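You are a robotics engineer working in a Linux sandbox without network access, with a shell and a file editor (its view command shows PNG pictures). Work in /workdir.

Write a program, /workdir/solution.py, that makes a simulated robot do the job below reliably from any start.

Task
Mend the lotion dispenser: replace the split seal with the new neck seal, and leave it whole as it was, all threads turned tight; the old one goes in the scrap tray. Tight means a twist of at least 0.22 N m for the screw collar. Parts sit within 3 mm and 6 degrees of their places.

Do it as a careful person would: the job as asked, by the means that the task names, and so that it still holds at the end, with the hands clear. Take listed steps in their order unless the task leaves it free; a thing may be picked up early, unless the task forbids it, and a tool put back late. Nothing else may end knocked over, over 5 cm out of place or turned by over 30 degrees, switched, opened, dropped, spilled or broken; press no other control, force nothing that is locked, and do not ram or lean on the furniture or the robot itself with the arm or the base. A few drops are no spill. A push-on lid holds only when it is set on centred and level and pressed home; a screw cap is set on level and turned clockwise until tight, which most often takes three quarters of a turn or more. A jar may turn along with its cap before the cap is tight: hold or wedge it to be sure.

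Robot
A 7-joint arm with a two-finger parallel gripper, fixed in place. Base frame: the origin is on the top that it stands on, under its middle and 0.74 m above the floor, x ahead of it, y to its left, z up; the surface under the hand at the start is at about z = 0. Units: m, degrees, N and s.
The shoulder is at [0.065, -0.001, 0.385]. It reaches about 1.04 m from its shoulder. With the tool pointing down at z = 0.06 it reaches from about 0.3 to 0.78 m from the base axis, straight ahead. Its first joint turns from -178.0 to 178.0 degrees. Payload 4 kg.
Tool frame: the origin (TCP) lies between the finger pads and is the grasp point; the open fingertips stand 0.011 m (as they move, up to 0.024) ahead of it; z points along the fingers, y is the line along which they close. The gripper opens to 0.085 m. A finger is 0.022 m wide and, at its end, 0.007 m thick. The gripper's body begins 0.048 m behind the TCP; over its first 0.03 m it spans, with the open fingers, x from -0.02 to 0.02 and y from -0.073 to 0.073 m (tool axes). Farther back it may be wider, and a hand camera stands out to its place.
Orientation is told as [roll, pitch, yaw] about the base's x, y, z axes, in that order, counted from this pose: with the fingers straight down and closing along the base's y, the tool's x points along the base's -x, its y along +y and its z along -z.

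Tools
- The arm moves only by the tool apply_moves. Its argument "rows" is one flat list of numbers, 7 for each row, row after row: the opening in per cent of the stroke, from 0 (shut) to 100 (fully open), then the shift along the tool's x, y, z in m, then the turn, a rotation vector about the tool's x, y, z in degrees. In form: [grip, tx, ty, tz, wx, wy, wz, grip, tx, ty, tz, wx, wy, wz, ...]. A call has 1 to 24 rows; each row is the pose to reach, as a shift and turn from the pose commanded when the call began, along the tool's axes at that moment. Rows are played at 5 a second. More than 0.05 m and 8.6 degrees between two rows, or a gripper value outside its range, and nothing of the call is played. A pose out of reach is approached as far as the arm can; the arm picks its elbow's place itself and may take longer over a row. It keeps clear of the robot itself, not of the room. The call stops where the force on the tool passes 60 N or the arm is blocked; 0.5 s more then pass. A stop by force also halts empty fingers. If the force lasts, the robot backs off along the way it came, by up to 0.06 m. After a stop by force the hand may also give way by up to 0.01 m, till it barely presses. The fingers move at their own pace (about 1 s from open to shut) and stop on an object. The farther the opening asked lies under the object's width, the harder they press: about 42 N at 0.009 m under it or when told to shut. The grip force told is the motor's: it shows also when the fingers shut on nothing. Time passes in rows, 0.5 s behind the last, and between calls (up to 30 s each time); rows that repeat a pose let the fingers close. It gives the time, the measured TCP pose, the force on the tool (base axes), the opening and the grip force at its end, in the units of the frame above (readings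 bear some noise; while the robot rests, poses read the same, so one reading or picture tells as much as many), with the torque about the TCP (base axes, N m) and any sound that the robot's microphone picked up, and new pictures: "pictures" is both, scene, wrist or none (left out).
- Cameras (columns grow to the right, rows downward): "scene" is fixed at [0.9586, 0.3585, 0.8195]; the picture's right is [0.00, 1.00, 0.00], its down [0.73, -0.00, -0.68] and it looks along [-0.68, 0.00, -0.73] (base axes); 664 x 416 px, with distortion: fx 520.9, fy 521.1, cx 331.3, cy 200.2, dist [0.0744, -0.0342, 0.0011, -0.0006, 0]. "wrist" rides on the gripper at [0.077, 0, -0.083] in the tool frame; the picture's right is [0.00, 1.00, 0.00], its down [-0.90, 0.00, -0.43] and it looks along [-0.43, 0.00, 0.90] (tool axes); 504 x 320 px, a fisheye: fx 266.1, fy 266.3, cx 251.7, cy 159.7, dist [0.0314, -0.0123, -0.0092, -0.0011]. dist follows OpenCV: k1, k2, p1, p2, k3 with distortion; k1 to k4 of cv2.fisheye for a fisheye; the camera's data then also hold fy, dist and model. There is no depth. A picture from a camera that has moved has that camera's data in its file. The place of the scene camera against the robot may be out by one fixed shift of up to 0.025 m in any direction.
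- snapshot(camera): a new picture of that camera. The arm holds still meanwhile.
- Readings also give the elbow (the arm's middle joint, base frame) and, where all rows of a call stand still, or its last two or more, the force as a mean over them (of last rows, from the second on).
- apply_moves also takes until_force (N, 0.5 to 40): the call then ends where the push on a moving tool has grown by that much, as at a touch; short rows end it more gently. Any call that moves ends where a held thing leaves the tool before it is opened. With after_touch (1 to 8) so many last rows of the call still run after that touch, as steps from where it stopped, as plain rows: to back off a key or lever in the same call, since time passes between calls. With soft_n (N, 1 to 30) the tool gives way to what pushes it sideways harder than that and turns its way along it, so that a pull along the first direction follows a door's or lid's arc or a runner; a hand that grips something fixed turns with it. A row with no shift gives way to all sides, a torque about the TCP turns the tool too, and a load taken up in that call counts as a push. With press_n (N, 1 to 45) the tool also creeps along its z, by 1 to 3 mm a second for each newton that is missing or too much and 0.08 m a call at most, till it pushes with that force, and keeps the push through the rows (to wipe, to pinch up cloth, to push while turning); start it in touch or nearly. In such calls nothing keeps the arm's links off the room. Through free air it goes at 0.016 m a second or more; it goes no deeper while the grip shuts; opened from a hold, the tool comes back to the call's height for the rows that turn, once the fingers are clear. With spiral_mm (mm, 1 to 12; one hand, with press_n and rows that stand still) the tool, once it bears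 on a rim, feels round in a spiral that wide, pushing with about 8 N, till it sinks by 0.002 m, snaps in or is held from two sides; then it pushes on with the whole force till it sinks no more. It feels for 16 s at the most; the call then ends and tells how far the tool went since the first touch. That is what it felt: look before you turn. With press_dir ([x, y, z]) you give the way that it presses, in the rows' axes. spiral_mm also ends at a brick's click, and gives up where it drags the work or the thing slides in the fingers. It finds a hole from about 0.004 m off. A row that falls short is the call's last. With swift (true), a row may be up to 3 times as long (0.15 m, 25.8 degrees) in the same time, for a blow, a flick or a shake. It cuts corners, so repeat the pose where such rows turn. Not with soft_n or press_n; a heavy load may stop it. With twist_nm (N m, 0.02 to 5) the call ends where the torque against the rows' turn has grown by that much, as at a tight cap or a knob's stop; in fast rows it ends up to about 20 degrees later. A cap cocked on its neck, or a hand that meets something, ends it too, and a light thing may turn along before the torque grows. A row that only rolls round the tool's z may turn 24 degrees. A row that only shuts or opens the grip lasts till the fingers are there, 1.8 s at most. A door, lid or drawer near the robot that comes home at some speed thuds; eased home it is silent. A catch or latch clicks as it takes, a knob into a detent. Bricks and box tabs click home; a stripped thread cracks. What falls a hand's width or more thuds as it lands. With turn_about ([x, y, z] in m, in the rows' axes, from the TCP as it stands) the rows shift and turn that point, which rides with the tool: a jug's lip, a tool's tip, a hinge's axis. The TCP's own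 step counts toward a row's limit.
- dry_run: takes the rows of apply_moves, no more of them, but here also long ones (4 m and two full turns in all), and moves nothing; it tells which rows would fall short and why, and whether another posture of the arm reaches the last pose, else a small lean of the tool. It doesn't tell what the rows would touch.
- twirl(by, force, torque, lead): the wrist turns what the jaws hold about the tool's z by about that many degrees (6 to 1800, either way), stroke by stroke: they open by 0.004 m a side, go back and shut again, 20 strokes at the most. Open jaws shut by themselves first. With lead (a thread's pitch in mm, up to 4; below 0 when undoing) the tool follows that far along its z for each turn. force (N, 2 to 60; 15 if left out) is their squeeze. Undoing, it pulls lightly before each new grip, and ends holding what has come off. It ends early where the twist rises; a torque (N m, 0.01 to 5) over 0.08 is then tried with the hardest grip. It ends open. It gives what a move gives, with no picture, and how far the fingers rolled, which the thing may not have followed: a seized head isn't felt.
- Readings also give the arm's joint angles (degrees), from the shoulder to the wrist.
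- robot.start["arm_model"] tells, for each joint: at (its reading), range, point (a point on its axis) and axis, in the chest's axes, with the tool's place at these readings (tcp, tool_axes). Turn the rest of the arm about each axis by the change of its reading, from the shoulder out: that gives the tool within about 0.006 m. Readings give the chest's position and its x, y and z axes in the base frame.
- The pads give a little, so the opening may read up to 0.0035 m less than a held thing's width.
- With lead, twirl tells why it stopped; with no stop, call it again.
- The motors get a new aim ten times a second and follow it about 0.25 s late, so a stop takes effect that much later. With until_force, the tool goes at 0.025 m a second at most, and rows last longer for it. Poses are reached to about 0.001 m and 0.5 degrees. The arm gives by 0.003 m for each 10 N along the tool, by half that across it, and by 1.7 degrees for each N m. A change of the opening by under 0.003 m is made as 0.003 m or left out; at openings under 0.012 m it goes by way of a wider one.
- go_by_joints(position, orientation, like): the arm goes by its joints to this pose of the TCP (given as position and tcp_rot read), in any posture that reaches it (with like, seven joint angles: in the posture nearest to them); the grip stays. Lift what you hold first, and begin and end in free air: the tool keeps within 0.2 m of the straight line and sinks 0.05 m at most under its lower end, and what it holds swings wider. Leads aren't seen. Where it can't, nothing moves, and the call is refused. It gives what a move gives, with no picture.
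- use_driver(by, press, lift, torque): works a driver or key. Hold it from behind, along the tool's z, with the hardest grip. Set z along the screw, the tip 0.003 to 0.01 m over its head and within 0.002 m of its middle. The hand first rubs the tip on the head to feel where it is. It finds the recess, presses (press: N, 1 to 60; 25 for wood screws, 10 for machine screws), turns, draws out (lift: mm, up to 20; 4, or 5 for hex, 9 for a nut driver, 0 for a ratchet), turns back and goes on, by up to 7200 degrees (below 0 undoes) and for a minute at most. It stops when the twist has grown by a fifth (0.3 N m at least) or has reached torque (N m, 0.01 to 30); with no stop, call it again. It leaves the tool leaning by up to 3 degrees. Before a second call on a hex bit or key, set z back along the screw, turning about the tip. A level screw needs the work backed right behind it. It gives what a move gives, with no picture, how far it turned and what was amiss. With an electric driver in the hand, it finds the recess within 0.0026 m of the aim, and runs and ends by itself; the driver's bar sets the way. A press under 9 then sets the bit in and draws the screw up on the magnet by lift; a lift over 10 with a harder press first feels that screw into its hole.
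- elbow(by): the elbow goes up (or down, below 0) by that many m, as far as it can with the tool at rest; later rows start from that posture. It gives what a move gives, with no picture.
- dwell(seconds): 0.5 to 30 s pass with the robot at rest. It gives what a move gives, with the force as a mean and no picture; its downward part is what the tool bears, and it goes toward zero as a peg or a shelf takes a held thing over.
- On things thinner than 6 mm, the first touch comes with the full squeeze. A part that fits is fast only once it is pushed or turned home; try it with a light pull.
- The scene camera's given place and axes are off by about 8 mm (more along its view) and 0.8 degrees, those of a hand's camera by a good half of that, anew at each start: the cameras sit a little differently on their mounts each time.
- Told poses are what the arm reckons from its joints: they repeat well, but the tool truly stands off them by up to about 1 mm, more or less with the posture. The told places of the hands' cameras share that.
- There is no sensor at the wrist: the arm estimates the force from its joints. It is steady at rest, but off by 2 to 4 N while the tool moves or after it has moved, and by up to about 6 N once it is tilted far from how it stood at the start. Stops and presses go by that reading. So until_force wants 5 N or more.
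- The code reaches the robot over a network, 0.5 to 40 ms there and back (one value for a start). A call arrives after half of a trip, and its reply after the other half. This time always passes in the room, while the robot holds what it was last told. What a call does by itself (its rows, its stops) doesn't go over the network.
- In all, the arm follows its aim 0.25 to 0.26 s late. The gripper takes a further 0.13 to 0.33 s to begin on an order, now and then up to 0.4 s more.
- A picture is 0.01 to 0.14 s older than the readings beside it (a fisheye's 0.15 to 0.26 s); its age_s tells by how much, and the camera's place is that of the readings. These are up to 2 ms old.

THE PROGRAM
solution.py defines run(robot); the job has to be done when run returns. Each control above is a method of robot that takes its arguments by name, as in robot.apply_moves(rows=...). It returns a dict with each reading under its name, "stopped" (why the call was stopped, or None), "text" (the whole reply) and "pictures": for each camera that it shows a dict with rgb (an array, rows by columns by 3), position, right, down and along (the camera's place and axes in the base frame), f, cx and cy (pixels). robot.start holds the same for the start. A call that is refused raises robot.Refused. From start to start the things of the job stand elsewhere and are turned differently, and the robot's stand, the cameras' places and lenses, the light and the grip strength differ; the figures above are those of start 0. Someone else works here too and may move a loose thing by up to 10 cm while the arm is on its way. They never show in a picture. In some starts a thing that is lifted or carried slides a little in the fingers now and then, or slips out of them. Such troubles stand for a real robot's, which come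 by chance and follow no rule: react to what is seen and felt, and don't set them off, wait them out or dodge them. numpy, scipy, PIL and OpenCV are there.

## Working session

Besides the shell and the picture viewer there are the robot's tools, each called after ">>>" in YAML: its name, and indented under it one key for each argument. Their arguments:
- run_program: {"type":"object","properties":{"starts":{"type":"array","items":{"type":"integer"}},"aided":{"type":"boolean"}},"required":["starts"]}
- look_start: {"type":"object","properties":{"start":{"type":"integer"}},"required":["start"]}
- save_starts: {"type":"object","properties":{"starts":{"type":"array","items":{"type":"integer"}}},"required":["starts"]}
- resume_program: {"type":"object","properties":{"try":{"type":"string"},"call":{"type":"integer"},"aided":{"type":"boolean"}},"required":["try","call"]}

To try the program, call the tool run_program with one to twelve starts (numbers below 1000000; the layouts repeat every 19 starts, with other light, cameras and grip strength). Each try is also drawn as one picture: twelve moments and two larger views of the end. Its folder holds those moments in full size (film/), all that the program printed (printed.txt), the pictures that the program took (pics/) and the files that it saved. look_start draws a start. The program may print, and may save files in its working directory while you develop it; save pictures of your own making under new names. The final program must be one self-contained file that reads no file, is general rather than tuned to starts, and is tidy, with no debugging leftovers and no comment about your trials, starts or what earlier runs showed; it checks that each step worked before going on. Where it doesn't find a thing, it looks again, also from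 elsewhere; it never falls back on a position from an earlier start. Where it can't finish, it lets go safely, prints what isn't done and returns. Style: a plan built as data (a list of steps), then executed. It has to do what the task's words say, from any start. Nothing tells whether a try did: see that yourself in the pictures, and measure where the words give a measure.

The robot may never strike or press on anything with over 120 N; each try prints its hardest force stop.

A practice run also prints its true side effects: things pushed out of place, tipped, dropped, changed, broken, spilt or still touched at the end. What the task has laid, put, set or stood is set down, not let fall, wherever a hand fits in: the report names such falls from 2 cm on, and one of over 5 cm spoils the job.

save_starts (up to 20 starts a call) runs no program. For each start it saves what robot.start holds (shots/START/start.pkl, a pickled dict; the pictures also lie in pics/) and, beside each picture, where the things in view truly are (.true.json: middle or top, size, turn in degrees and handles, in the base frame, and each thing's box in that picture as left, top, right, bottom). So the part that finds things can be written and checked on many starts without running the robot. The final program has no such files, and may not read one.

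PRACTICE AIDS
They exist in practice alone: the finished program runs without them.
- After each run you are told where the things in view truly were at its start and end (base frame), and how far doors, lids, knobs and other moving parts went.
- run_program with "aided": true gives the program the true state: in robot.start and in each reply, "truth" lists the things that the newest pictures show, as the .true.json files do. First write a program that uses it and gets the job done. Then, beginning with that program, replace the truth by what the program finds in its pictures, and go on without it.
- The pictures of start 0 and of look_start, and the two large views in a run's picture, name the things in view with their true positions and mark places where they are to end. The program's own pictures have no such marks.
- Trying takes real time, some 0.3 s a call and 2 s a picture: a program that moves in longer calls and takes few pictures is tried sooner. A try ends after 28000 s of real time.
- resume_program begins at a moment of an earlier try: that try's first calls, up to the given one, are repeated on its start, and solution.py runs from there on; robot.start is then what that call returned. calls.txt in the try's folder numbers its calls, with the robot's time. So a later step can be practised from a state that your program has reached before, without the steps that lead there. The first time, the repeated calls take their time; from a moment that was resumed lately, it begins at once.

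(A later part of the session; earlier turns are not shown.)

```bash
cd /workdir && cat src/d_job.py
```

```text
# ---------------------------------------------------------------- the job

# For each part: height of the grip's middle and of the TCP on its axis, its width there,
# the opening that clears it and the opening that holds it.
Part = namedtuple('Part', 'middle tcp width open shut')
PARTS = {
    'head': Part(0.012, 0.0265, 0.026, 0.050, 0.0),
    'collar': Part(0.019, 0.029, 0.056, 0.075, 0.0),
    'pump': Part(0.018, 0.033, 0.022, 0.050, 0.0),
    'old seal': Part(0.012, 0.0298, 0.045, 0.057, 0.039),
    'new seal': Part(0.012, 0.0298, 0.045, 0.057, 0.040),
}
# Heights at which the parts sit on the bottle, and how far above that they are clear of it.
SEATS = {'old seal': 0.127, 'new seal': 0.127, 'pump': 0.143, 'collar': 0.121, 'head': 0.178}
CLEAR = {'old seal': 0.025, 'new seal': 0.025, 'pump': 0.11, 'collar': 0.075, 'head': 0.026}
THREAD_START, STAND_TOP, TRAY_FLOOR, HIGH = 0.1275, 0.102, 0.004, 0.37
TIGHTENING_TORQUE = 0.55
SURE = 0.55  # the score from which a fit counts as the thing


def on_table(slack, yaw=0):
    return slack, slack, 0, 0, 0, yaw


class Job:
    def __init__(self, robot):
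        self.robot, self.arm, self.room = robot, Arm(robot), Room()
        self.held, self.hold = None, None  # the part in the hand, and the hand's pose in that part's frame
        self.spout_turn = 0.0  # the spout's first direction, against the bottle's

    # ------------------------------------------------------------ looking

    def look(self):
        view = self.arm.look()
        if not self.held:
            self.room.note_table(view)
        return view

    def refit(self, name, views, slack, pose=None, reaches=(4, 3, 2, 1.5, 1, 0.8, 0.8)):
        """Fits a thing near where it is thought to be; gives its pose and score."""
        pose = pose or self.room.poses[name]
        body = Body(name, pose, slack, pivot=UP * (PARTS[name].middle if name in PARTS else 0))
        body, score = best_fit([body], views, self.room.bodies(name), reaches)
        return body.pose, score

    def sweep(self, around, radius):
        """Looks down from a ring of places around a point."""
        for angle in (0, -90, 90, 180):
            spot = around + radius * turn(UP * (bearing(around) + angle)) @ X
            hand = overhead(spot, HIGH - 0.04, bearing(spot))
            if wrist_roll(hand) is not None:
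                self.arm.move(overhead(self.arm.aim.p, hand.p[2], heading(self.arm.aim.R[:, 0])))
                self.arm.move(hand)
                yield self.look()

    def dispenser_places(self):
        """Places to try for the dispenser: from the scene camera first, then from the hand's."""
        view = View(self.robot.start['pictures']['scene'], self.arm.cameras['scene'])
        view.learn_grey()
        yield from candidates('dispenser', [view], 1.3)[:2]
        for angle in (0, 35, 70, -35, -70):
            self.arm.settle(overhead(SHOULDER + 0.45 * turn(UP * angle) @ X, HIGH + 0.04, angle))
            yield from candidates('dispenser', [self.arm.look()], 1.2)[:1]
            yield from candidates('dispenser', [self.arm.look('scene')], 1.6)[:1]

    def survey(self):
        """Finds the dispenser and the things around it, and learns how the hand's camera sits."""
        arm = self.arm
        arm.move(arm.aim.shifted(UP * max(HIGH - arm.aim.p[2], 0)))
        for place in self.dispenser_places():
            if wrist_roll(overhead(place, HIGH, bearing(place))) is None:
                continue
            arm.settle(overhead(place, HIGH, bearing(place)))
            view = arm.look()
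            view.learn_grey()
            near = [p for p in candidates('dispenser', [view], 1.2) if np.linalg.norm(p - place) < 0.12]
            if near and self.calibrate(near[0], view):
                return
            arm.rise(max(HIGH - arm.aim.p[2], 0))
        raise Trouble('the dispenser is not to be seen')

    def calibrate(self, place, first):
        """Looks at the dispenser from several sides and fits it and the camera's mount together."""
        arm, room, views = self.arm, self.room, [first]
        first.camera.mount = Pose()
        collar = Body('collar', upright(place, SEATS['collar']), on_table(15))
        fit([collar], views, (6, 4, 3, 2))
        heads = [Body('head', upright(collar.pose.p, SEATS['head'], yaw), on_table(3, 10)) for yaw in range(0, 360, 15)]
        head, score = best_fit(heads, views, [Body('collar', collar.pose)], (3, 2, 1))
        if score < SURE:
            return False
        bodies = [collar, Body('head', head.pose, on_table(15, 10))]
        for facing, height in ((-90, 0.31), (90, 0.31), (90, 0.24), (-90, 0.24), (0, 0.24)):
            arm.move(overhead(collar.pose.p, height, bearing(place) + facing))
            views.append(arm.look())
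            fit(bodies, views, (7, 5, 3, 2), calibrate=True)
        for spot in candidates('stand', views, 2.0)[:1]:
            bodies.append(Body('stand', upright(spot), on_table(8)))
        fit(bodies, views, (3, 2, 1.5, 1, 0.8, 0.8, 0.8), calibrate=True)
        if min(match(body, [view], bodies) for body in bodies[:2] for view in views) < SURE:
            return False
        room.poses = {body.name: body.pose for body in bodies}
        for name in ('old seal', 'pump', 'neck', 'nest', 'bottle'):
            room.poses[name] = upright(collar.pose.p, SEATS.get(name, 0), room.poses['head'].yaw)
        for name in ('bottle', 'nest'):
            room.poses[name], _ = self.refit(name, views, on_table(2, 8))
        self.spout_turn = wrap(room.poses['head'].yaw - room.poses['bottle'].yaw)
        for view in views:
            room.note_table(view)
        for name in ('stand', 'tray', 'new seal'):
            if name not in room.poses:
                self.find(name, views)
        return True

    def spot(self, name, views):
        """Looks for an upright thing on the table in these views."""
        for place in candidates(name, views, 1.0):
            guesses = [Body(name, upright(place, 0, yaw), on_table(8, 15 * (name == 'tray')))
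                       for yaw in (range(0, 180, 30) if name == 'tray' else [0])]
            body, score = best_fit(guesses, views, self.room.bodies(name))
            if score > SURE:
                self.room.poses[name] = body.pose
                return True
        return False

    def find(self, name, views):
        """Finds an upright thing, looking from other places too if need be."""
        around = self.room.poses.pop(name, self.room.poses['bottle']).p
        if not (self.spot(name, views) or any(self.spot(name, [view]) for view in self.sweep(around, 0.16))):
            raise Trouble(f'the {name} is not to be seen')

    def locate(self, name, place=None):
        """Goes over a part and measures it, searching if it is not where it was. Gives the hand pose that takes it."""
        room = self.room
        for _ in range(5):
            if name not in room.poses:
                self.search(name)
            before = room.poses[name]
            hand = self.choose_grasp(name, before, place)
            self.travel(hand.shifted(0.045 * UP))
            view = self.look()
            pose, score = self.measure(name, view)
            if score < SURE:
                self.search(name, view)
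                continue
            room.poses[name] = pose
            if np.linalg.norm(pose.p - before.p) < 0.01:
                return self.choose_grasp(name, pose, place)
        raise Trouble(f'the {name} cannot be made out')

    def measure(self, name, view):
        """A part's pose near the known one: level and at the known height if the picture bears that out."""
        yaw = 8 * (name == 'head')
        level, score = self.refit(name, [view], on_table(4, yaw))
        free, free_score = self.refit(name, [view], (4, 4, 3, 4, 4, yaw), level)
        off = abs(free.p[2] - level.p[2]) > 0.003 or angle_between(free.axis, level.axis) > 5
        return (free, free_score) if off and free_score > score + 0.05 else (level, score)

    def search(self, name, view=None):
        if name == 'new seal':
            return self.find(name, [view] if view else [])
        raise Trouble(f'the {name} is lost')

    # ------------------------------------------------------------ planning moves

    def surroundings(self, name, pose):
        """All that the hand must keep off while it has a part at this pose."""
        stacked = [other for other, at in self.room.poses.items()
                   if other not in ('bottle', 'tray') and np.linalg.norm((at.p - pose.p)[:2]) < 0.012]
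        return self.room.obstacles(name, *stacked)

    def best_hand(self, name, pose, hold, obstacles):
        """The best hand pose for a part's pose and a hold on it, and its cost. Round parts may be spun."""
        points = hand_points(PARTS[name].open)
        spins = [0] if name == 'head' else bearing(pose.p) - heading((pose * hold).R[:, 0]) + np.arange(-150, 151, 15)
        best = np.inf, None
        for angle in spins:
            hand = pose * Pose(R=turn(UP * angle)) * hold
            rolls = [wrist_roll(hand.shifted(UP * lift)) for lift in (0, 0.05, 0.15)]
            if None in rolls or abs(rolls[0]) > 168:
                continue
            aside, below = gap(hand, points, obstacles)
            cost = abs(rolls[0]) / 15 + 500 * max(0.015 - aside, 0)
            if min(aside, below + 0.001) > 0 and cost < best[0]:
                best = cost, hand
        return best

    def choose_grasp(self, name, pose, place=None):
        """The hand pose that takes a part from above, leaning no more than its place and the next one demand."""
        part = PARTS[name]
        stops = [(at, self.surroundings(name, at)) for at in (pose, place) if at is not None]
        for count in range(len(stops), 0, -1):
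            best = np.inf, None
            for lean in sorted(range(-25, 26, 5), key=abs):
                for twist in (0, -15, 15) if name == 'head' else (0,):
                    penalty = abs(lean) + abs(twist)
                    if penalty < best[0]:
                        hold = Pose(part.tcp * UP, DOWN).turned(turn(UP * twist) @ turn(Y * lean), part.middle * UP)
                        hands = [self.best_hand(name, at, hold, obstacles) for at, obstacles in stops[:count]]
                        cost = penalty + sum(cost for cost, _ in hands)
                        if cost < best[0]:
                            best = cost, hands[0][1]
            if best[1] is not None:
                return best[1]
        raise Trouble(f'the hand cannot get at the {name}')

    def travel(self, goal):
        """Goes up as far as is needed, across, and down."""
        arm, points = self.arm, hand_points(self.arm.opening)
        if self.held:
            skin = self.hold.local(SKINS[self.held][::4])
            points = np.vstack([points, np.c_[skin, np.zeros(len(skin))]])
        obstacles, start = self.room.obstacles(), arm.aim
        lowest = max(start.p[2], goal.p[2])
        for level in np.arange(lowest, max(lowest, HIGH) + 0.01, 0.02):
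            first, last = (pose.shifted(UP * (level - pose.p[2])) for pose in (start, goal))
            way = arm.path(first, last, 0.02)
            if all(min(gap(pose, points, obstacles)) > 0.008 for pose in way):
                break
        for pose in (first, last, goal):
            if np.linalg.norm(pose.p - arm.aim.p) > 0.001 or np.linalg.norm(turn_of(pose.R.T @ arm.aim.R)) > 0.5:
                arm.move(pose)

    # ------------------------------------------------------------ handling

    def on_bottle(self, pose):
        return np.linalg.norm((pose.p - self.room.poses['neck'].p)[:2]) < 0.01 and pose.p[2] > 0.11

    def reach_in(self, hand):
        if self.arm.feel(hand) > 0.003:
            self.arm.rise(0.03)
            raise Trouble('the fingers met something on the way down')

    def take(self, name, place):
        """Takes a part from wherever it is, pulling or unscrewing it off the bottle."""
        arm, part = self.arm, PARTS[name]
        arm.jaws(part.open)
        hand = self.locate(name, place)
        pose = self.room.poses[name]
        self.reach_in(hand)
        if name == 'collar' and self.on_bottle(pose):
            self.unscrew()
            self.hold = Pose(part.tcp * UP, DOWN)
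        else:
            self.hold = pose.inverse() * arm.hand
        arm.jaws(part.shut)
        self.held = name
        del self.room.poses[name]
        self.last_seen = pose
        arm.rise(0.016, 0.004)
        if pose.p[2] > 0.05:
            arm.rise(CLEAR[name] - 0.01)
        self.check_hold()

    def unscrew(self):
        for _ in range(2):
            self.arm.twirl(by=-900, force=40, lead=-3)
            if 'come off' in self.arm.stopped:
                return
        self.arm.rise(0.05)
        raise Trouble('the collar does not come off')

    def check_hold(self):
        """Measures how the held part sits in the fingers now."""
        name, part = self.held, PARTS[self.held]
        view = self.look()
        hand, expected = self.arm.hand, self.arm.hand * self.hold.inverse()
        if self.arm.width < part.width - 0.012 or self.arm.reply['grip_force'] < 1:
            raise Trouble(f'the {name} has left the fingers')
        guesses = []
        for tilt, twist, shift in [(0, 0, 0), (-12, 0, 0), (12, 0, 0), (0, 0, 4)] + [(0, -14, 0), (0, 14, 0)] * (name == 'head'):
            guesses.append(Body(name, expected, (4, 1, 4, 1.5, 10, 10 * (name == 'head')), hand.R, part.middle * UP))
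            guesses[-1].offset = np.array([0, 0, shift, 0, tilt, twist], float)
        body, score = best_fit(guesses, [view])
        if score > 0.4:
            self.hold = body.pose.inverse() * hand
        elif name != 'old seal':
            raise Trouble(f'the {name} cannot be made out in the fingers')

    def place_for(self, name, where):
        """The pose in which a part is to be let go."""
        poses = self.room.poses
        if where == 'table':
            spot = self.room.free_spot(name, poses['bottle'].p, 0.095)
            return upright(spot, 0, bearing(spot))
        if where == 'stand':
            return upright(poses['stand'].p, STAND_TOP)
        if where == 'tray':
            return upright(poses['tray'].p, TRAY_FLOOR)
        host = {'new seal': 'neck', 'pump': 'new seal', 'collar': 'pump', 'head': 'pump'}[name]
        return upright(poses[host].p, THREAD_START if name == 'collar' else SEATS[name], poses['bottle'].yaw + self.spout_turn)

    def hand_at(self, place):
        hand = self.best_hand(self.held, place, self.hold, self.surroundings(self.held, place))[1]
        if hand is None:
            raise Trouble(f'the hand cannot bring the {self.held} there as it holds it')
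        return hand

    def put(self, where):
        """Carries the held part to its place, lowers it by feel and lets go."""
        arm, name = self.arm, self.held
        clear = 0.035 if where in ('table', 'tray') else CLEAR[name]
        place = self.place_for(name, where)
        if where == 'tray':
            place = self.check_tray(place)
        self.travel(self.hand_at(place).shifted(UP * (clear + 0.005)))
        self.check_hold()
        hand = self.hand_at(place)
        arm.move(hand.shifted(UP * clear))
        arm.heard = ''
        high = self.lower(hand)
        if high > 0.0025 and where in ('bottle', 'stand') and name != 'new seal':
            high = self.feel_in(hand, 22 if name == 'head' else 9)
        if name == 'head' and where == 'bottle':
            high = self.snap_on(hand)
        if high > 0.006:
            arm.rise(clear - high, 0.008)
            raise Trouble(f'the {name} does not go down into its place')
        self.let_go(place)

    def check_tray(self, place):
        self.travel(self.hand_at(place).shifted(UP * 0.15))
        view = self.look()
        pose, score = self.refit('tray', [view], on_table(8, 8))
        if score > 0.4:
            self.room.poses['tray'] = pose
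        else:
            self.find('tray', [view])
        return self.place_for(self.held, 'tray')

    def lower(self, hand):
        """Lowers the held part until it bears; gives how far it is still above its place."""
        if self.arm.feel(hand.shifted(0.012 * UP), 6) < 0.002:
            self.arm.feel(hand.shifted(-0.001 * UP), 6, 0.002)
        return self.arm.hand.p[2] - hand.p[2]

    def feel_in(self, hand, force):
        arm = self.arm
        arm.play([arm.aim] * 3, press_n=force, spiral_mm=3, press_dir=(arm.aim.R.T @ -UP).tolist())
        return arm.hand.p[2] - hand.p[2]

    def snap_on(self, hand):
        arm = self.arm
        for _ in range(8):
            if 'snap' in arm.heard or arm.hand.p[2] < hand.p[2] - 0.003 or arm.reply['contact_force'][2] > 30:
                break
            arm.play([arm.aim.shifted(-0.002 * UP)] * 2)
        high = arm.hand.p[2] - hand.p[2]
        arm.move(arm.hand.shifted(0.0005 * UP))
        return high

    def let_go(self, place):
        name, self.held = self.held, None
        self.room.poses[name] = place
        self.arm.jaws(PARTS[name].open)
        self.arm.rise(0.045)

    def press(self, name, opening, top, force):
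        """Presses a part home with the fingertips; gives how far its top then stands above its place."""
        arm, pose = self.arm, self.room.poses[name]
        hand = overhead(pose.p, top + fingertip(opening), bearing(pose.p))
        arm.move(hand.shifted(0.03 * UP))
        arm.jaws(opening)
        arm.feel(hand.shifted(-0.012 * UP), force, 0.002)
        high = arm.hand.p[2] - hand.p[2]
        arm.move(hand.shifted(0.05 * UP), 0.02)
        arm.jaws(PARTS[name].open)
        return high

    def check_place(self, name, where):
        """Sees that a part that was let go stands in its place."""
        place = self.room.poses[name]
        if where == 'bottle' and name == 'new seal':
            self.press(name, 0.030, SEATS[name] + 0.016, 12)
        elif where == 'bottle' and name == 'head' and 'snap' not in self.arm.heard:
            self.press(name, 0.0, SEATS[name] + 0.022, 25)
        pose, score = self.measure(name, self.look())
        if score < SURE:
            raise Trouble(f'the {name} is not where it was put')
        self.room.poses[name] = pose
        if pose.tilt > 5 or abs(pose.p[2] - place.p[2]) > 0.003:
            raise Trouble(f'the {name} does not sit level in its place')
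        if name == 'head' and where == 'bottle' and abs(wrap(pose.yaw - place.yaw)) > 3.5:
            raise Trouble('the spout points another way than before')

    def recover(self):
        """After trouble: frees the hand without letting anything fall."""
        arm = self.arm
        if self.held:
            arm.wait(1.5)
            try:
                self.check_hold()
            except Trouble:
                if arm.width < PARTS[self.held].width - 0.012 or arm.reply['grip_force'] < 1:
                    self.held = None
        if self.held and self.held != 'pump':
            self.put('table')

    # ------------------------------------------------------------ steps

    def bring(self, name, where):
        for attempt in range(4):
            try:
                if self.held != name:
                    self.take(name, self.place_for(name, where))
                self.put(where)
                return self.check_place(name, where)
            except Trouble as trouble:
                print(f'  {trouble}')
                self.recover()
        raise Trouble(f'the {name} did not get to the {where}')

    def look_at_neck(self):
        neck = self.room.poses['neck']
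        self.travel(overhead(neck.p, 0.2, bearing(neck.p)))
        pose, score = self.refit('neck', [self.look()], on_table(3))
        if score < 0.4:
            raise Trouble('the open neck cannot be made out')
        self.room.poses['neck'] = pose

    def tighten(self):
        arm, room = self.arm, self.room
        for attempt in range(4):
            arm.jaws(PARTS['collar'].open)
            self.locate('collar')
            axis = room.poses['collar'].p
            self.reach_in(overhead(axis, axis[2] + PARTS['collar'].tcp, bearing(axis)))
            arm.twirl(by=1000, force=25, torque=TIGHTENING_TORQUE, lead=3)
            tight = 'torque asked for' in arm.stopped
            arm.opening = arm.width
            arm.jaws(PARTS['collar'].open)
            arm.rise(0.075)
            arm.move(overhead(axis, 0.225, bearing(axis)))
            view = self.look()
            pose, score = self.refit('collar', [view], (3, 3, 4, 3, 3, 0), upright(axis, SEATS['collar'] + 0.003))
            down = score > SURE and pose.p[2] < SEATS['collar'] + 0.0025 and pose.tilt < 4
            room.poses['collar'] = pose
            if tight and down:
                room.poses['collar'], _ = self.refit('collar', [view], on_table(3), upright(pose.p, SEATS['collar']))
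                room.poses['bottle'], _ = self.refit('bottle', [view], on_table(2, 3))
                room.poses['pump'], _ = self.refit('pump', [view], on_table(0.7), upright(room.poses['collar'].p, SEATS['pump']))
                return
            print('  the collar is not yet down and tight')
            if not down:
                self.bring('collar', 'bottle')
        raise Trouble('the collar does not get tight')

    def stand_clear(self):
        if not self.held:
            self.arm.rise(max(HIGH - 0.04 - self.arm.aim.p[2], 0), 0.035)


PLAN = [
    ('find the things', Job.survey, ()),
    ('pull the head off', Job.bring, ('head', 'table')),
    ('unscrew the collar', Job.bring, ('collar', 'table')),
    ('lift the pump into its stand', Job.bring, ('pump', 'stand')),
    ('put the split seal in the scrap tray', Job.bring, ('old seal', 'tray')),
    ('look at the open neck', Job.look_at_neck, ()),
    ('fit the new seal', Job.bring, ('new seal', 'bottle')),
    ('put the pump back', Job.bring, ('pump', 'bottle')),
    ('set the collar on', Job.bring, ('collar', 'bottle')),
    ('turn the collar tight', Job.tighten, ()),
    ('press the head on', Job.bring, ('head', 'bottle')),
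]


def run(robot):
    job = Job(robot)
    for index, (label, step, arguments) in enumerate(PLAN):
        try:
            step(job, *arguments)
        except Trouble as trouble:
            print(f'Stopped: {trouble}. Not done: ' + '; '.join(entry[0] for entry in PLAN[index:]) + '.')
            break
    else:
        print('The dispenser is mended.')
    job.stand_clear()
```

```bash
cd /workdir && cat src/z_dev.py src/y_drop.py dv.py; ls runs | tail -30
```

```text
# ======== dev wrapper ========
import pickle, time, traceback, builtins
_f = open('dev.txt', 'w'); LOG = []; TRUTH = {}; STATE = {}
NAME = {'pump head': 'head', 'screw collar': 'collar', 'lotion pump': 'pump', 'split seal': 'old seal', 'neck seal': 'new seal'}
def dprint(*a):
    _f.write(' '.join(map(str, a)) + '\n'); _f.flush()
def print(*a):
    dprint('>>', *a); builtins.print(*a)
def r1(x, k=1): return np.round(np.array(x, float), k).tolist()
def centre_of(name, pose):
    s = SKINS[name]; return pose.apply((s.min(0) + s.max(0)) / 2 if name != 'head' else np.array([0.0195, 0, 0.011]))
def versus(name, pose):
    t = TRUTH.get(name)
    if not t: return ''
    return f"err {r1((centre_of(name, pose) - t['centre']) * 1000)} tilt {pose.tilt:.1f}/{t['tilt']}" + (f" yaw {wrap(pose.yaw - t['yaw']):.1f}" if name == 'head' else '')
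_call = Arm.call
def call(self, control, **k):
    r = _call(self, control, **k); STATE['n'] = STATE.get('n', 0) + 1
    for t in r.get('truth', []): TRUTH[NAME.get(t['name'], t['name'])] = t
    if control == 'snapshot':
        job = STATE['job']
        LOG.append(dict(tag=f"{STATE.get('step','')} {sys._getframe(2).f_code.co_name if sys._getframe(2).f_code.co_name != 'look' else sys._getframe(3).f_code.co_name}", cam=k['camera'], pic=r['pictures'][k['camera']], p=self.hand.p, R=self.hand.R, truth=r.get('truth'), width=self.width, held=job.held,
                        hold=(job.hold.p, job.hold.R) if job.held else None, mount=(self.cameras['wrist'].mount.p, self.cameras['wrist'].mount.R), grey=self.cameras[k['camera']].grey,
                        poses={n: (p.p, p.R) for n, p in job.room.poses.items()}, call=STATE['n']))
    elif 'position' in r:
        extra = {x: r[x] for x in r if x in ('heard', 'fingers rolled') or 'reach' in x or 'first touch' in x}
        if r['stopped'] or extra: dprint('    #%d' % STATE['n'], r['t'], control, (r['stopped'] or '')[:60], extra, r['position'], r['contact_force'], r['width'])
    return r
Arm.call = call
import sys
def traced(cls, name, show):
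    f = getattr(cls, name)
    def g(self, *a, **k):
        out = f(self, *a, **k); dprint('   ', name, show(self, a, out)); return out
    setattr(cls, name, g); return g
traced(Job, 'measure', lambda s, a, o: f'[{len(LOG)-1}] {a[0]} {o[1]:.2f} {r1(o[0].p*1000)} {versus(a[0], o[0])}')
traced(Job, 'check_hold', lambda s, a, o: f'[{len(LOG)-1}] {s.held} in hand {r1(s.hold.inverse().p*1000)} {r1(turn_of(DOWN @ s.hold.R))} sc {STATE.get("sc",0):.2f} w {s.arm.width} f {s.arm.reply["grip_force"]} {versus(s.held, s.arm.hand * s.hold.inverse())}')
traced(Job, 'refit', lambda s, a, o: f'{a[0]} {o[1]:.2f} {r1(o[0].p*1000)} tilt {o[0].tilt:.1f} yaw {o[0].yaw:.1f}' + (f" true {TRUTH['bulk lotion bottle']['centre'][:2]} {TRUTH['bulk lotion bottle']['yaw']}" if a[0] in ('bottle', 'neck') and 'bulk lotion bottle' in TRUTH else ''))
for _n in ('lower', 'feel_in', 'snap_on', 'press'): traced(Job, _n, lambda s, a, o: f'{o*1000:.1f}')
traced(Job, 'calibrate', lambda s, a, o: f"{o} {r1(s.arm.cameras['wrist'].mount.p*1000)} {r1(turn_of(s.arm.cameras['wrist'].mount.R),2)} spout {s.spout_turn:.1f}")
_best_fit = best_fit
def best_fit(*a, **k):
    out = _best_fit(*a, **k); STATE['sc'] = out[1]; return out
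_init = Job.__init__
def init(self, robot):
    _init(self, robot); STATE['job'] = self
Job.__init__ = init
def labelled(label, step, args):
    def g(job, *a):
        STATE['step'] = ' '.join(a)[:12] or label[:8]; dprint(f'== {label} #{STATE.get("n",0)} t={job.arm.reply["t"]}'); step(job, *a)
    return label, g, args
PLAN = [labelled(*e) for e in PLAN]
_run = run
def run(robot):
    t0 = time.process_time()
    try: _run(robot)
    except Exception: dprint(traceback.format_exc()); builtins.print(traceback.format_exc()[-600:])
    finally:
        dprint('cpu', round(time.process_time() - t0), 'calls', STATE.get('n'))
        pickle.dump(LOG, open('log.pkl', 'wb'))


def drop_test(job, name):
    arm = job.arm
    rng = np.random.default_rng(int(abs(arm.robot.start['position'][0]) * 1e4) + len(name) * 7 + int(arm.robot.start['pictures']['scene']['rgb'].sum()) % 1000)
    b = job.room.poses['bottle']
    job.take(name, None)
    spot = b.apply(np.array([rng.uniform(-0.1, 0.12), rng.uniform(-0.2, -0.16), 0]))
    z = max(arm.aim.p[2], 0.1) + rng.uniform(0, 0.03)
    goal = overhead(spot, z, bearing(spot)); goal = goal.turned(turn(goal.R[:, 1] * rng.uniform(-25, 25)), goal.p)
    arm.rise(z - arm.aim.p[2]); arm.move(goal)
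    d = turn(UP * rng.uniform(0, 360)) @ X * rng.uniform(0, 0.012)
    arm.opening = PARTS[name].width + 0.006; job.held = None
    arm.play([goal.shifted(d * k) for k in range(1, 5)]); arm.jaws(0.085)
    arm.wait(3); arm.move(overhead(spot, 0.33, bearing(spot))); job.look(); arm.look('scene'); t = TRUTH.get(name)
    dprint('DROP', name, r1(b.local(np.array(t['centre'])), 3), t['tilt'], t['yaw'], t['size'], t['foot_top_z'], 'from', r1(b.local(spot), 2), round(z, 2))
    c = np.array(t['centre'])
    if c[2] > -0.01 and 0.3 < np.linalg.norm(c[:2]) < 0.75:
        for h, f in ((0.16, 0), (0.075, 0), (0.075, -90)):
            hand = overhead(c, h + max(c[2] - 0.02, 0), bearing(c) + f)
            if wrist_roll(hand) is not None and gap(hand, hand_points(0.085), job.room.obstacles())[0] > 0.005:
                job.travel(hand); job.look()
        dprint('  later', TRUTH[name]['centre'], TRUTH[name]['tilt'])
        arm.rise(0.2)
PLAN = [PLAN[0]] + [labelled('drop ' + n, drop_test, (n,)) for n in ('head', 'collar', 'pump', 'old seal', 'new seal')]
import pickle, glob, sys, time
for _p in sorted(glob.glob('/workdir/src/[a-e]_*.py')): exec(open(_p).read())
from mont import montage
NAME={'pump head':'head','screw collar':'collar','lotion pump':'pump','split seal':'old seal','neck seal':'new seal'}
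def r1(x,k=1): return np.round(np.array(x,float),k).tolist()
def centre_of(name, pose):
    s = SKINS[name]; return pose.apply((s.min(0) + s.max(0)) / 2 if name != 'head' else np.array([0.0195, 0, 0.011]))
def mkview(e):
    cam=Camera(); cam.grey=e['grey']
    if e['cam']=='wrist': cam.mount=Pose(*e['mount'])
    v=View(e['pic'],cam,Pose(e['p'],e['R']) if e['cam']=='wrist' else None,e['width']); v.rgb=e['pic']['rgb']
    if cam.grey is None: v.learn_grey()
    v.truth={NAME.get(t['name'],t['name']):t for t in e.get('truth') or []}; v.tag=e['tag']; v.held=e['held']; v.hold=Pose(*e['hold']) if e['hold'] else None
    v.poses={n:Pose(*p) for n,p in e['poses'].items()}; return v
def loadlog(d): return pickle.load(open(f'/workdir/runs/{d}/log.pkl','rb'))
def draw(v,bodies,k=4,box=None,pad=12,size=None,only=None,text=None):
    tr=[Trace(v,b,bodies) for b in bodies if only is None or b.name in only]
    if box is None:
        px=np.vstack([t.pixels for t in tr]+[np.zeros((0,2))]); box=np.r_[np.maximum(px.min(0)-pad,0),px.max(0)+pad].astype(int) if len(px) else np.r_[0,0,504,320]
    box=np.array(box)
    im=v.rgb[box[1]:box[3],box[0]:box[2],::-1]
    if size: k=min(size[0]/im.shape[1],size[1]/im.shape[0])
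    im=cv2.resize(im,None,fx=k,fy=k,interpolation=cv2.INTER_CUBIC)
    for t in tr:
        for p,o in zip(t.pixels,t.outline):
            cv2.circle(im,tuple(np.round(((p-box[:2]+0.5)*k-0.5)*16).astype(int)),14,(255,0,255) if o else (0,255,255),-1,cv2.LINE_AA,4)
    cv2.putText(im,text or getattr(v,'tag',''),(2,12),0,0.45,(255,255,0),1)
    return im
005_start4
006_start4
007_start4
008_start4
009_start4
010_start4
011_start4
012_start4
013_start4
014_start2
014_start8
015_start8
016_start0
016_start1
016_start12
016_start13
016_start2
016_start3
016_start5
016_start6
016_start7
016_start9
017_start4
017_start5
018_start1
018_start10
018_start12
018_start14
018_start3
018_start9
```

```bash
cd /workdir && ls runs/017_start5 runs/017_start5/film start0/pics; cat mont.py; cat runs/017_start5/dev.txt | cut -c1-220 | head -120; cat runs/017_start5/printed.txt
```

```text
runs/017_start5:
calls.txt
dev.txt
film
film.png
log.pkl
pics
printed.txt
solution.py

runs/017_start5/film:
00_0s.png
01_19s.png
02_39s.png
03_49s.png
04_68s.png
05_142s.png
06_168s.png
07_201s.png
08_237s.png
09_264s.png
10_312s.png
11_433s.png

start0/pics:
000_scene.json
000_scene.png
000_wrist.json
000_wrist.png
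import sys, pickle, cv2, numpy as np
def montage(ims, cols, out, scale=1):
    h=max(i.shape[0] for i in ims); w=max(i.shape[1] for i in ims)
    ims=[cv2.copyMakeBorder(i,0,h-i.shape[0],0,w-i.shape[1],0) for i in ims]
    while len(ims)%cols: ims.append(np.zeros_like(ims[0]))
    m=np.vstack([np.hstack(ims[i:i+cols]) for i in range(0,len(ims),cols)])
    if scale!=1: m=cv2.resize(m,None,fx=scale,fy=scale,interpolation=cv2.INTER_CUBIC if scale>1 else cv2.INTER_AREA)
    cv2.imwrite(out,m)
if __name__=='__main__':
    log=pickle.load(open(sys.argv[1]+'/log.pkl','rb'))
    cols=int(sys.argv[2]); scale=float(sys.argv[3])
    idx=[int(i) for i in sys.argv[4].split(',')] if len(sys.argv)>4 and sys.argv[4]!='all' else range(len(log))
    crop=[int(i) for i in sys.argv[5].split(',')] if len(sys.argv)>5 else None
    ims=[]
    for i in idx:
        im=log[i]['pic']['rgb'][:,:,::-1].copy()
        if crop: im=im[crop[1]:crop[3],crop[0]:crop[2]].copy()
        elif im.shape[1]>504: im=cv2.resize(im,(504,316),interpolation=cv2.INTER_AREA)
        im=cv2.resize(im,None,fx=scale,fy=scale,interpolation=cv2.INTER_CUBIC if scale>1 else cv2.INTER_AREA)
        cv2.putText(im,f"{i} {log[i]['tag']}",(3,14),0,0.5,(255,255,0),1); ims.append(im)
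    montage(ims,cols,'v/m.png')
== find the things #0 t=0.0
    refit bottle 0.81 [240.7, 466.8, 0.0] tilt 0.0 yaw 45.3 true [0.24, 0.467] 45.0
    refit nest 0.57 [240.7, 466.8, 0.0] tilt 0.0 yaw 44.8
    calibrate True [0.6, 2.0, 1.3] [-0.07, 0.54, 0.17] spout -0.6
== pull the head off #29 t=45.4
    refit head 0.82 [240.9, 467.2, 178.0] tilt 0.0 yaw 44.9
    refit head 0.86 [240.5, 466.2, 178.9] tilt 4.0 yaw 45.0
    measure [8] head 0.82 [240.9, 467.2, 178.0] err [0.7, -0.1, 0.0] tilt 0.0/0 yaw -0.1
    #37 57.0 apply_moves  {'heard': 'pop'} [0.2408, 0.4674, 0.2211] [-0.7, -0.9, 0.4] 0.0261
    check_hold [9] head in hand [-0.7, -0.1, 25.1] [-0.2, 3.4, -0.3] sc 0.86 w 0.0261 f 28.9 err [0.4, 0.5, -0.2] tilt 3.5/0 yaw -0.4
    check_hold [10] head in hand [-0.4, -0.0, 25.6] [-0.3, 3.3, 0.0] sc 0.95 w 0.0261 f 28.3 err [0.6, 0.3, -0.3] tilt 0.1/4 yaw -0.3
    #47 67.8 apply_moves stopped in row 7: the force on the tool changed by as much a {} [0.3544, 0.3446, 0.027] [0.1, 0.1, 2.3] 0.0261
    lower 1.4
    refit head 0.98 [355.3, 345.1, 0.0] tilt 0.0 yaw 49.2
    refit head 0.98 [355.0, 344.6, 0.6] tilt 3.4 yaw 49.3
    measure [11] head 0.98 [355.3, 345.1, 0.0] err [0.1, -0.2, 0.0] tilt 0.0/0 yaw 0.2
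== unscrew the collar #51 t=71.5
    refit collar 0.74 [240.6, 467.6, 121.0] tilt 0.0 yaw 0.0
    refit collar 0.74 [240.2, 466.5, 119.8] tilt 1.8 yaw -0.0
    measure [12] collar 0.74 [240.6, 467.6, 121.0] err [0.6, 0.6, 0.1] tilt 0.0/0
    #59 141.6 twirl it has come off its thread and is still held {'fingers rolled': -740.0} [0.2398, 0.4666, 0.1616] [0.1, -0.2, 0.5] 0.0561
    check_hold [13] collar in hand [-0.0, -0.2, 28.9] [0.7, 1.0, 0.0] sc 0.77 w 0.0561 f 28.1 err [-0.1, 0.3, 1.2] tilt 0.9/0
    check_hold [14] collar in hand [-0.1, 0.2, 29.6] [0.4, 1.1, 0.0] sc 0.62 w 0.0554 f 26.8 err [-0.3, -0.3, 0.3] tilt 0.3/1
    lower 0.4
    refit collar 0.77 [70.4, 530.4, 0.0] tilt 0.0 yaw 88.9
    refit collar 0.79 [70.2, 529.7, -1.3] tilt 0.7 yaw 88.9
    measure [15] collar 0.77 [70.4, 530.4, 0.0] err [0.4, 0.4, 0.2] tilt 0.0/0
== lift the pump into its stand #76 t=162.7
    refit pump 0.79 [240.7, 467.6, 143.0] tilt 0.0 yaw 44.8
    refit pump 0.82 [240.6, 467.4, 141.9] tilt 1.0 yaw 44.8
    measure [16] pump 0.79 [240.7, 467.6, 143.0] err [-0.3, 0.6, -0.4] tilt 0.0/0
    check_hold [17] pump in hand [0.2, -0.2, 32.0] [-0.8, -0.4, -24.3] sc 0.58 w 0.0221 f 29.2 err [-0.3, 1.4, 0.6] tilt 0.8/0
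    check_hold [18] pump in hand [0.3, -0.1, 32.5] [-0.8, -0.5, -24.3] sc 0.49 w 0.0221 f 28.9 err [-0.6, 0.8, 0.3] tilt 0.0/1
    #94 188.8 apply_moves stopped in row 7: the force on the tool changed by as much a {} [0.1263, 0.3541, 0.1355] [0.3, 1.1, 1.8] 0.0221
    lower 1.0
    refit pump 0.84 [126.2, 353.9, 102.0] tilt 0.0 yaw 0.0
    refit pump 0.84 [126.3, 354.0, 101.9] tilt 0.7 yaw -0.0
    measure [19] pump 0.84 [126.2, 353.9, 102.0] err [0.2, 0.9, -0.4] tilt 0.0/0
== put the split seal in the scrap tray #98 t=192.5
    refit old seal 0.93 [240.7, 467.6, 127.0] tilt 0.0 yaw 44.8
    refit old seal 0.94 [240.3, 466.7, 125.6] tilt 3.0 yaw 44.8
    measure [20] old seal 0.93 [240.7, 467.6, 127.0] err [-0.3, 0.7, 0.0] tilt 0.0/0
    check_hold [21] old seal in hand [-6.8, 0.4, 36.2] [2.2, 11.8, -24.1] sc 0.83 w 0.0413 f 3.5 err [-0.8, -3.7, -6.7] tilt 6.7/1
    refit tray 0.43 [494.3, 579.1, 0.0] tilt 0.0 yaw 41.4
    check_hold [23] old seal in hand [-6.2, 0.1, 35.7] [2.2, 11.4, -24.1] sc 0.74 w 0.0413 f 3.2 err [-1.6, -1.8, -6.3] tilt 0.5/6
    lower -0.9
    refit old seal 0.82 [496.3, 582.2, 4.0] tilt 0.0 yaw 0.0
    refit old seal 0.89 [495.9, 581.7, 3.3] tilt 3.1 yaw -0.0
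    measure [24] old seal 0.82 [496.3, 582.2, 4.0] err [0.3, 0.2, 0.0] tilt 0.0/0
== look at the open neck #124 t=220.9
    refit neck 0.68 [240.7, 467.4, 0.0] tilt 0.0 yaw 44.8 true [0.24, 0.467] 45.0
== fit the new seal #128 t=225.6
    refit new seal 0.00 [330.3, 663.1, 0.0] tilt 0.0 yaw 0.0
    refit new seal 0.00 [330.4, 663.7, -0.1] tilt 0.1 yaw -0.0
    measure [26] new seal 0.00 [330.3, 663.1, 0.0] err [-0.7, -76.9, 0.0] tilt 0.0/0
    refit new seal 0.97 [331.3, 740.7, 0.0] tilt 0.0 yaw 0.0
    refit new seal 0.97 [331.2, 740.6, 0.9] tilt 2.2 yaw -0.0
    measure [27] new seal 0.97 [331.3, 740.7, 0.0] err [0.3, 0.7, 0.0] tilt 0.0/0
    check_hold [28] new seal in hand [-7.1, 0.2, 31.7] [14.5, 20.5, -68.7] sc 0.98 w 0.0413 f 3.5 err [-0.5, -0.4, -3.7] tilt 3.7/0
    check_hold [29] new seal in hand [-7.0, 0.7, 31.8] [14.3, 21.1, -68.6] sc 0.97 w 0.0413 f 3.5 err [0.1, -1.0, -3.0] tilt 0.5/4
    lower -0.2
    #152 260.4 apply_moves stopped in row 19: the force on the tool changed by as much  {} [0.2402, 0.4669, 0.1662] [-0.4, -2.2, 2.9] 0.03
    press -0.5
    refit new seal 0.98 [240.9, 467.6, 127.0] tilt 0.0 yaw 44.8
    refit new seal 0.97 [240.5, 466.7, 125.6] tilt 1.8 yaw 44.8
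    measure [30] new seal 0.98 [240.9, 467.6, 127.0] err [-0.1, 0.6, 0.0] tilt 0.0/0
== put the pump back #156 t=264.1
    refit pump 0.83 [126.6, 353.7, 102.0] tilt 0.0 yaw 0.0
    refit pump 0.80 [126.6, 353.9, 102.2] tilt 0.7 yaw -0.0
    measure [31] pump 0.83 [126.6, 353.7, 102.0] err [0.6, 0.7, -0.4] tilt 0.0/0
    check_hold [32] pump in hand [0.1, -1.3, 26.6] [9.2, 11.0, -79.2] sc 0.59 w 0.0221 f 28.4 err [-2.8, -5.1, 6.7] tilt 13.6/0
    check_hold [33] pump in hand [1.6, 0.2, 34.0] [-3.4, -4.5, -79.6] sc 0.49 w 0.0221 f 28.9 err [1.9, 3.1, -0.3] tilt 18.4/13
    lower 0.4
    refit pump 0.75 [240.5, 467.3, 143.0] tilt 0.0 yaw 44.8
    refit pump 0.79 [240.3, 467.2, 141.8] tilt 2.0 yaw 44.8
    measure [34] pump 0.75 [240.5, 467.3, 143.0] err [-0.5, 0.3, -0.4] tilt 0.0/0
== set the collar on #178 t=293.4
    refit collar 0.75 [70.7, 530.5, 0.0] tilt 0.0 yaw 88.9
    refit collar 0.82 [70.9, 530.0, -1.7] tilt 2.2 yaw 88.9
    measure [35] collar 0.75 [70.7, 530.5, 0.0] err [0.7, 0.5, 0.2] tilt 0.0/0
    check_hold [36] collar in hand [-2.4, 0.3, 30.5] [-0.1, 0.9, 0.1] sc 0.66 w 0.0554 f 28.5 err [0.5, -1.5, -1.5] tilt 1.0/0
    check_hold [37] collar in hand [0.5, -0.1, 27.8] [-0.4, 0.6, 0.1] sc 0.64 w 0.0554 f 27.9 err [0.3, 1.0, 0.6] tilt 0.4/1
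    lower 0.7
    refit collar 0.73 [240.9, 467.5, 127.5] tilt 0.0 yaw 44.8
    refit collar 0.71 [240.4, 466.7, 126.2] tilt 1.2 yaw 44.8
    measure [38] collar 0.73 [240.9, 467.5, 127.5] err [-0.1, 0.5, 0.7] tilt 0.0/0
== turn the collar tight #199 t=321.2
    refit collar 0.72 [240.9, 467.9, 127.5] tilt 0.0 yaw 44.8
    refit collar 0.69 [240.2, 466.8, 126.0] tilt 2.0 yaw 44.8
    measure [39] collar 0.72 [240.9, 467.9, 127.5] err [-0.1, 0.9, 0.7] tilt 0.0/0
    #205 397.4 twirl the twist at the wrist rose to the torque asked for {'fingers rolled': 753.0} [0.2405, 0.4666, 0.1499] [0.1, 0.3, -0.2] 0.0693
    refit collar 0.77 [240.6, 466.4, 119.3] tilt 1.6 yaw -0.0
    refit collar 0.76 [241.3, 467.5, 121.0] tilt 0.0 yaw 0.0
    refit bottle 0.56 [240.0, 462.2, 0.0] tilt 0.0 yaw 46.5 true [0.241, 0.467] 46.0
    refit pump 0.81 [241.5, 467.5, 143.0] tilt 0.0 yaw 0.0
== press the head on #210 t=403.2
    refit head 0.98 [355.4, 345.3, 0.0] tilt 0.0 yaw 49.1
    refit head 0.99 [354.9, 344.5, 0.1] tilt 4.0 yaw 49.2
    measure [41] head 0.98 [355.4, 345.3, 0.0] err [0.2, 0.0, 0.0] tilt 0.0/0 yaw 0.1
    check_hold [42] head in hand [-0.5, -0.2, 25.6] [-0.1, 3.5, 0.3] sc 0.98 w 0.0261 f 28.5 err [0.2, 0.9, -0.8] tilt 3.5/0 yaw 0.3
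    check_hold [43] head in hand [-0.5, 0.3, 25.4] [0.0, 3.4, 0.2] sc 0.95 w 0.0261 f 28.7 err [0.5, 0.6, -0.1] tilt 0.3/4 yaw -0.2
    #227 424.2 apply_moves stopped in row 4: the force on the tool changed by as much a {} [0.2405, 0.4665, 0.2135] [1.2, 0.0, 3.3] 0.0261
    lower 10.1
    #228 427.3 apply_moves stopped in row 3: it sank and bears again, or is held from t {'the tool went since the first touch': [0.0001, -0.0002, -0.0086], 'heard': 'snap'} [0.2408, 0.4664, 0.2038] [0.0, 0.4, 2.7] 0.0261
    feel_in 0.4
    snap_on 0.4
    refit head 0.88 [241.6, 467.2, 178.0] tilt 0.0 yaw 46.1
    refit head 0.88 [241.3, 466.5, 178.4] tilt 3.0 yaw 46.2
    measure [44] head 0.88 [241.6, 467.2, 178.0] err [0.1, 0.3, 0.0] tilt 0.0/0 yaw 0.1
>> The dispenser is mended.
cpu 21 calls 234
The dispenser is mended.
```

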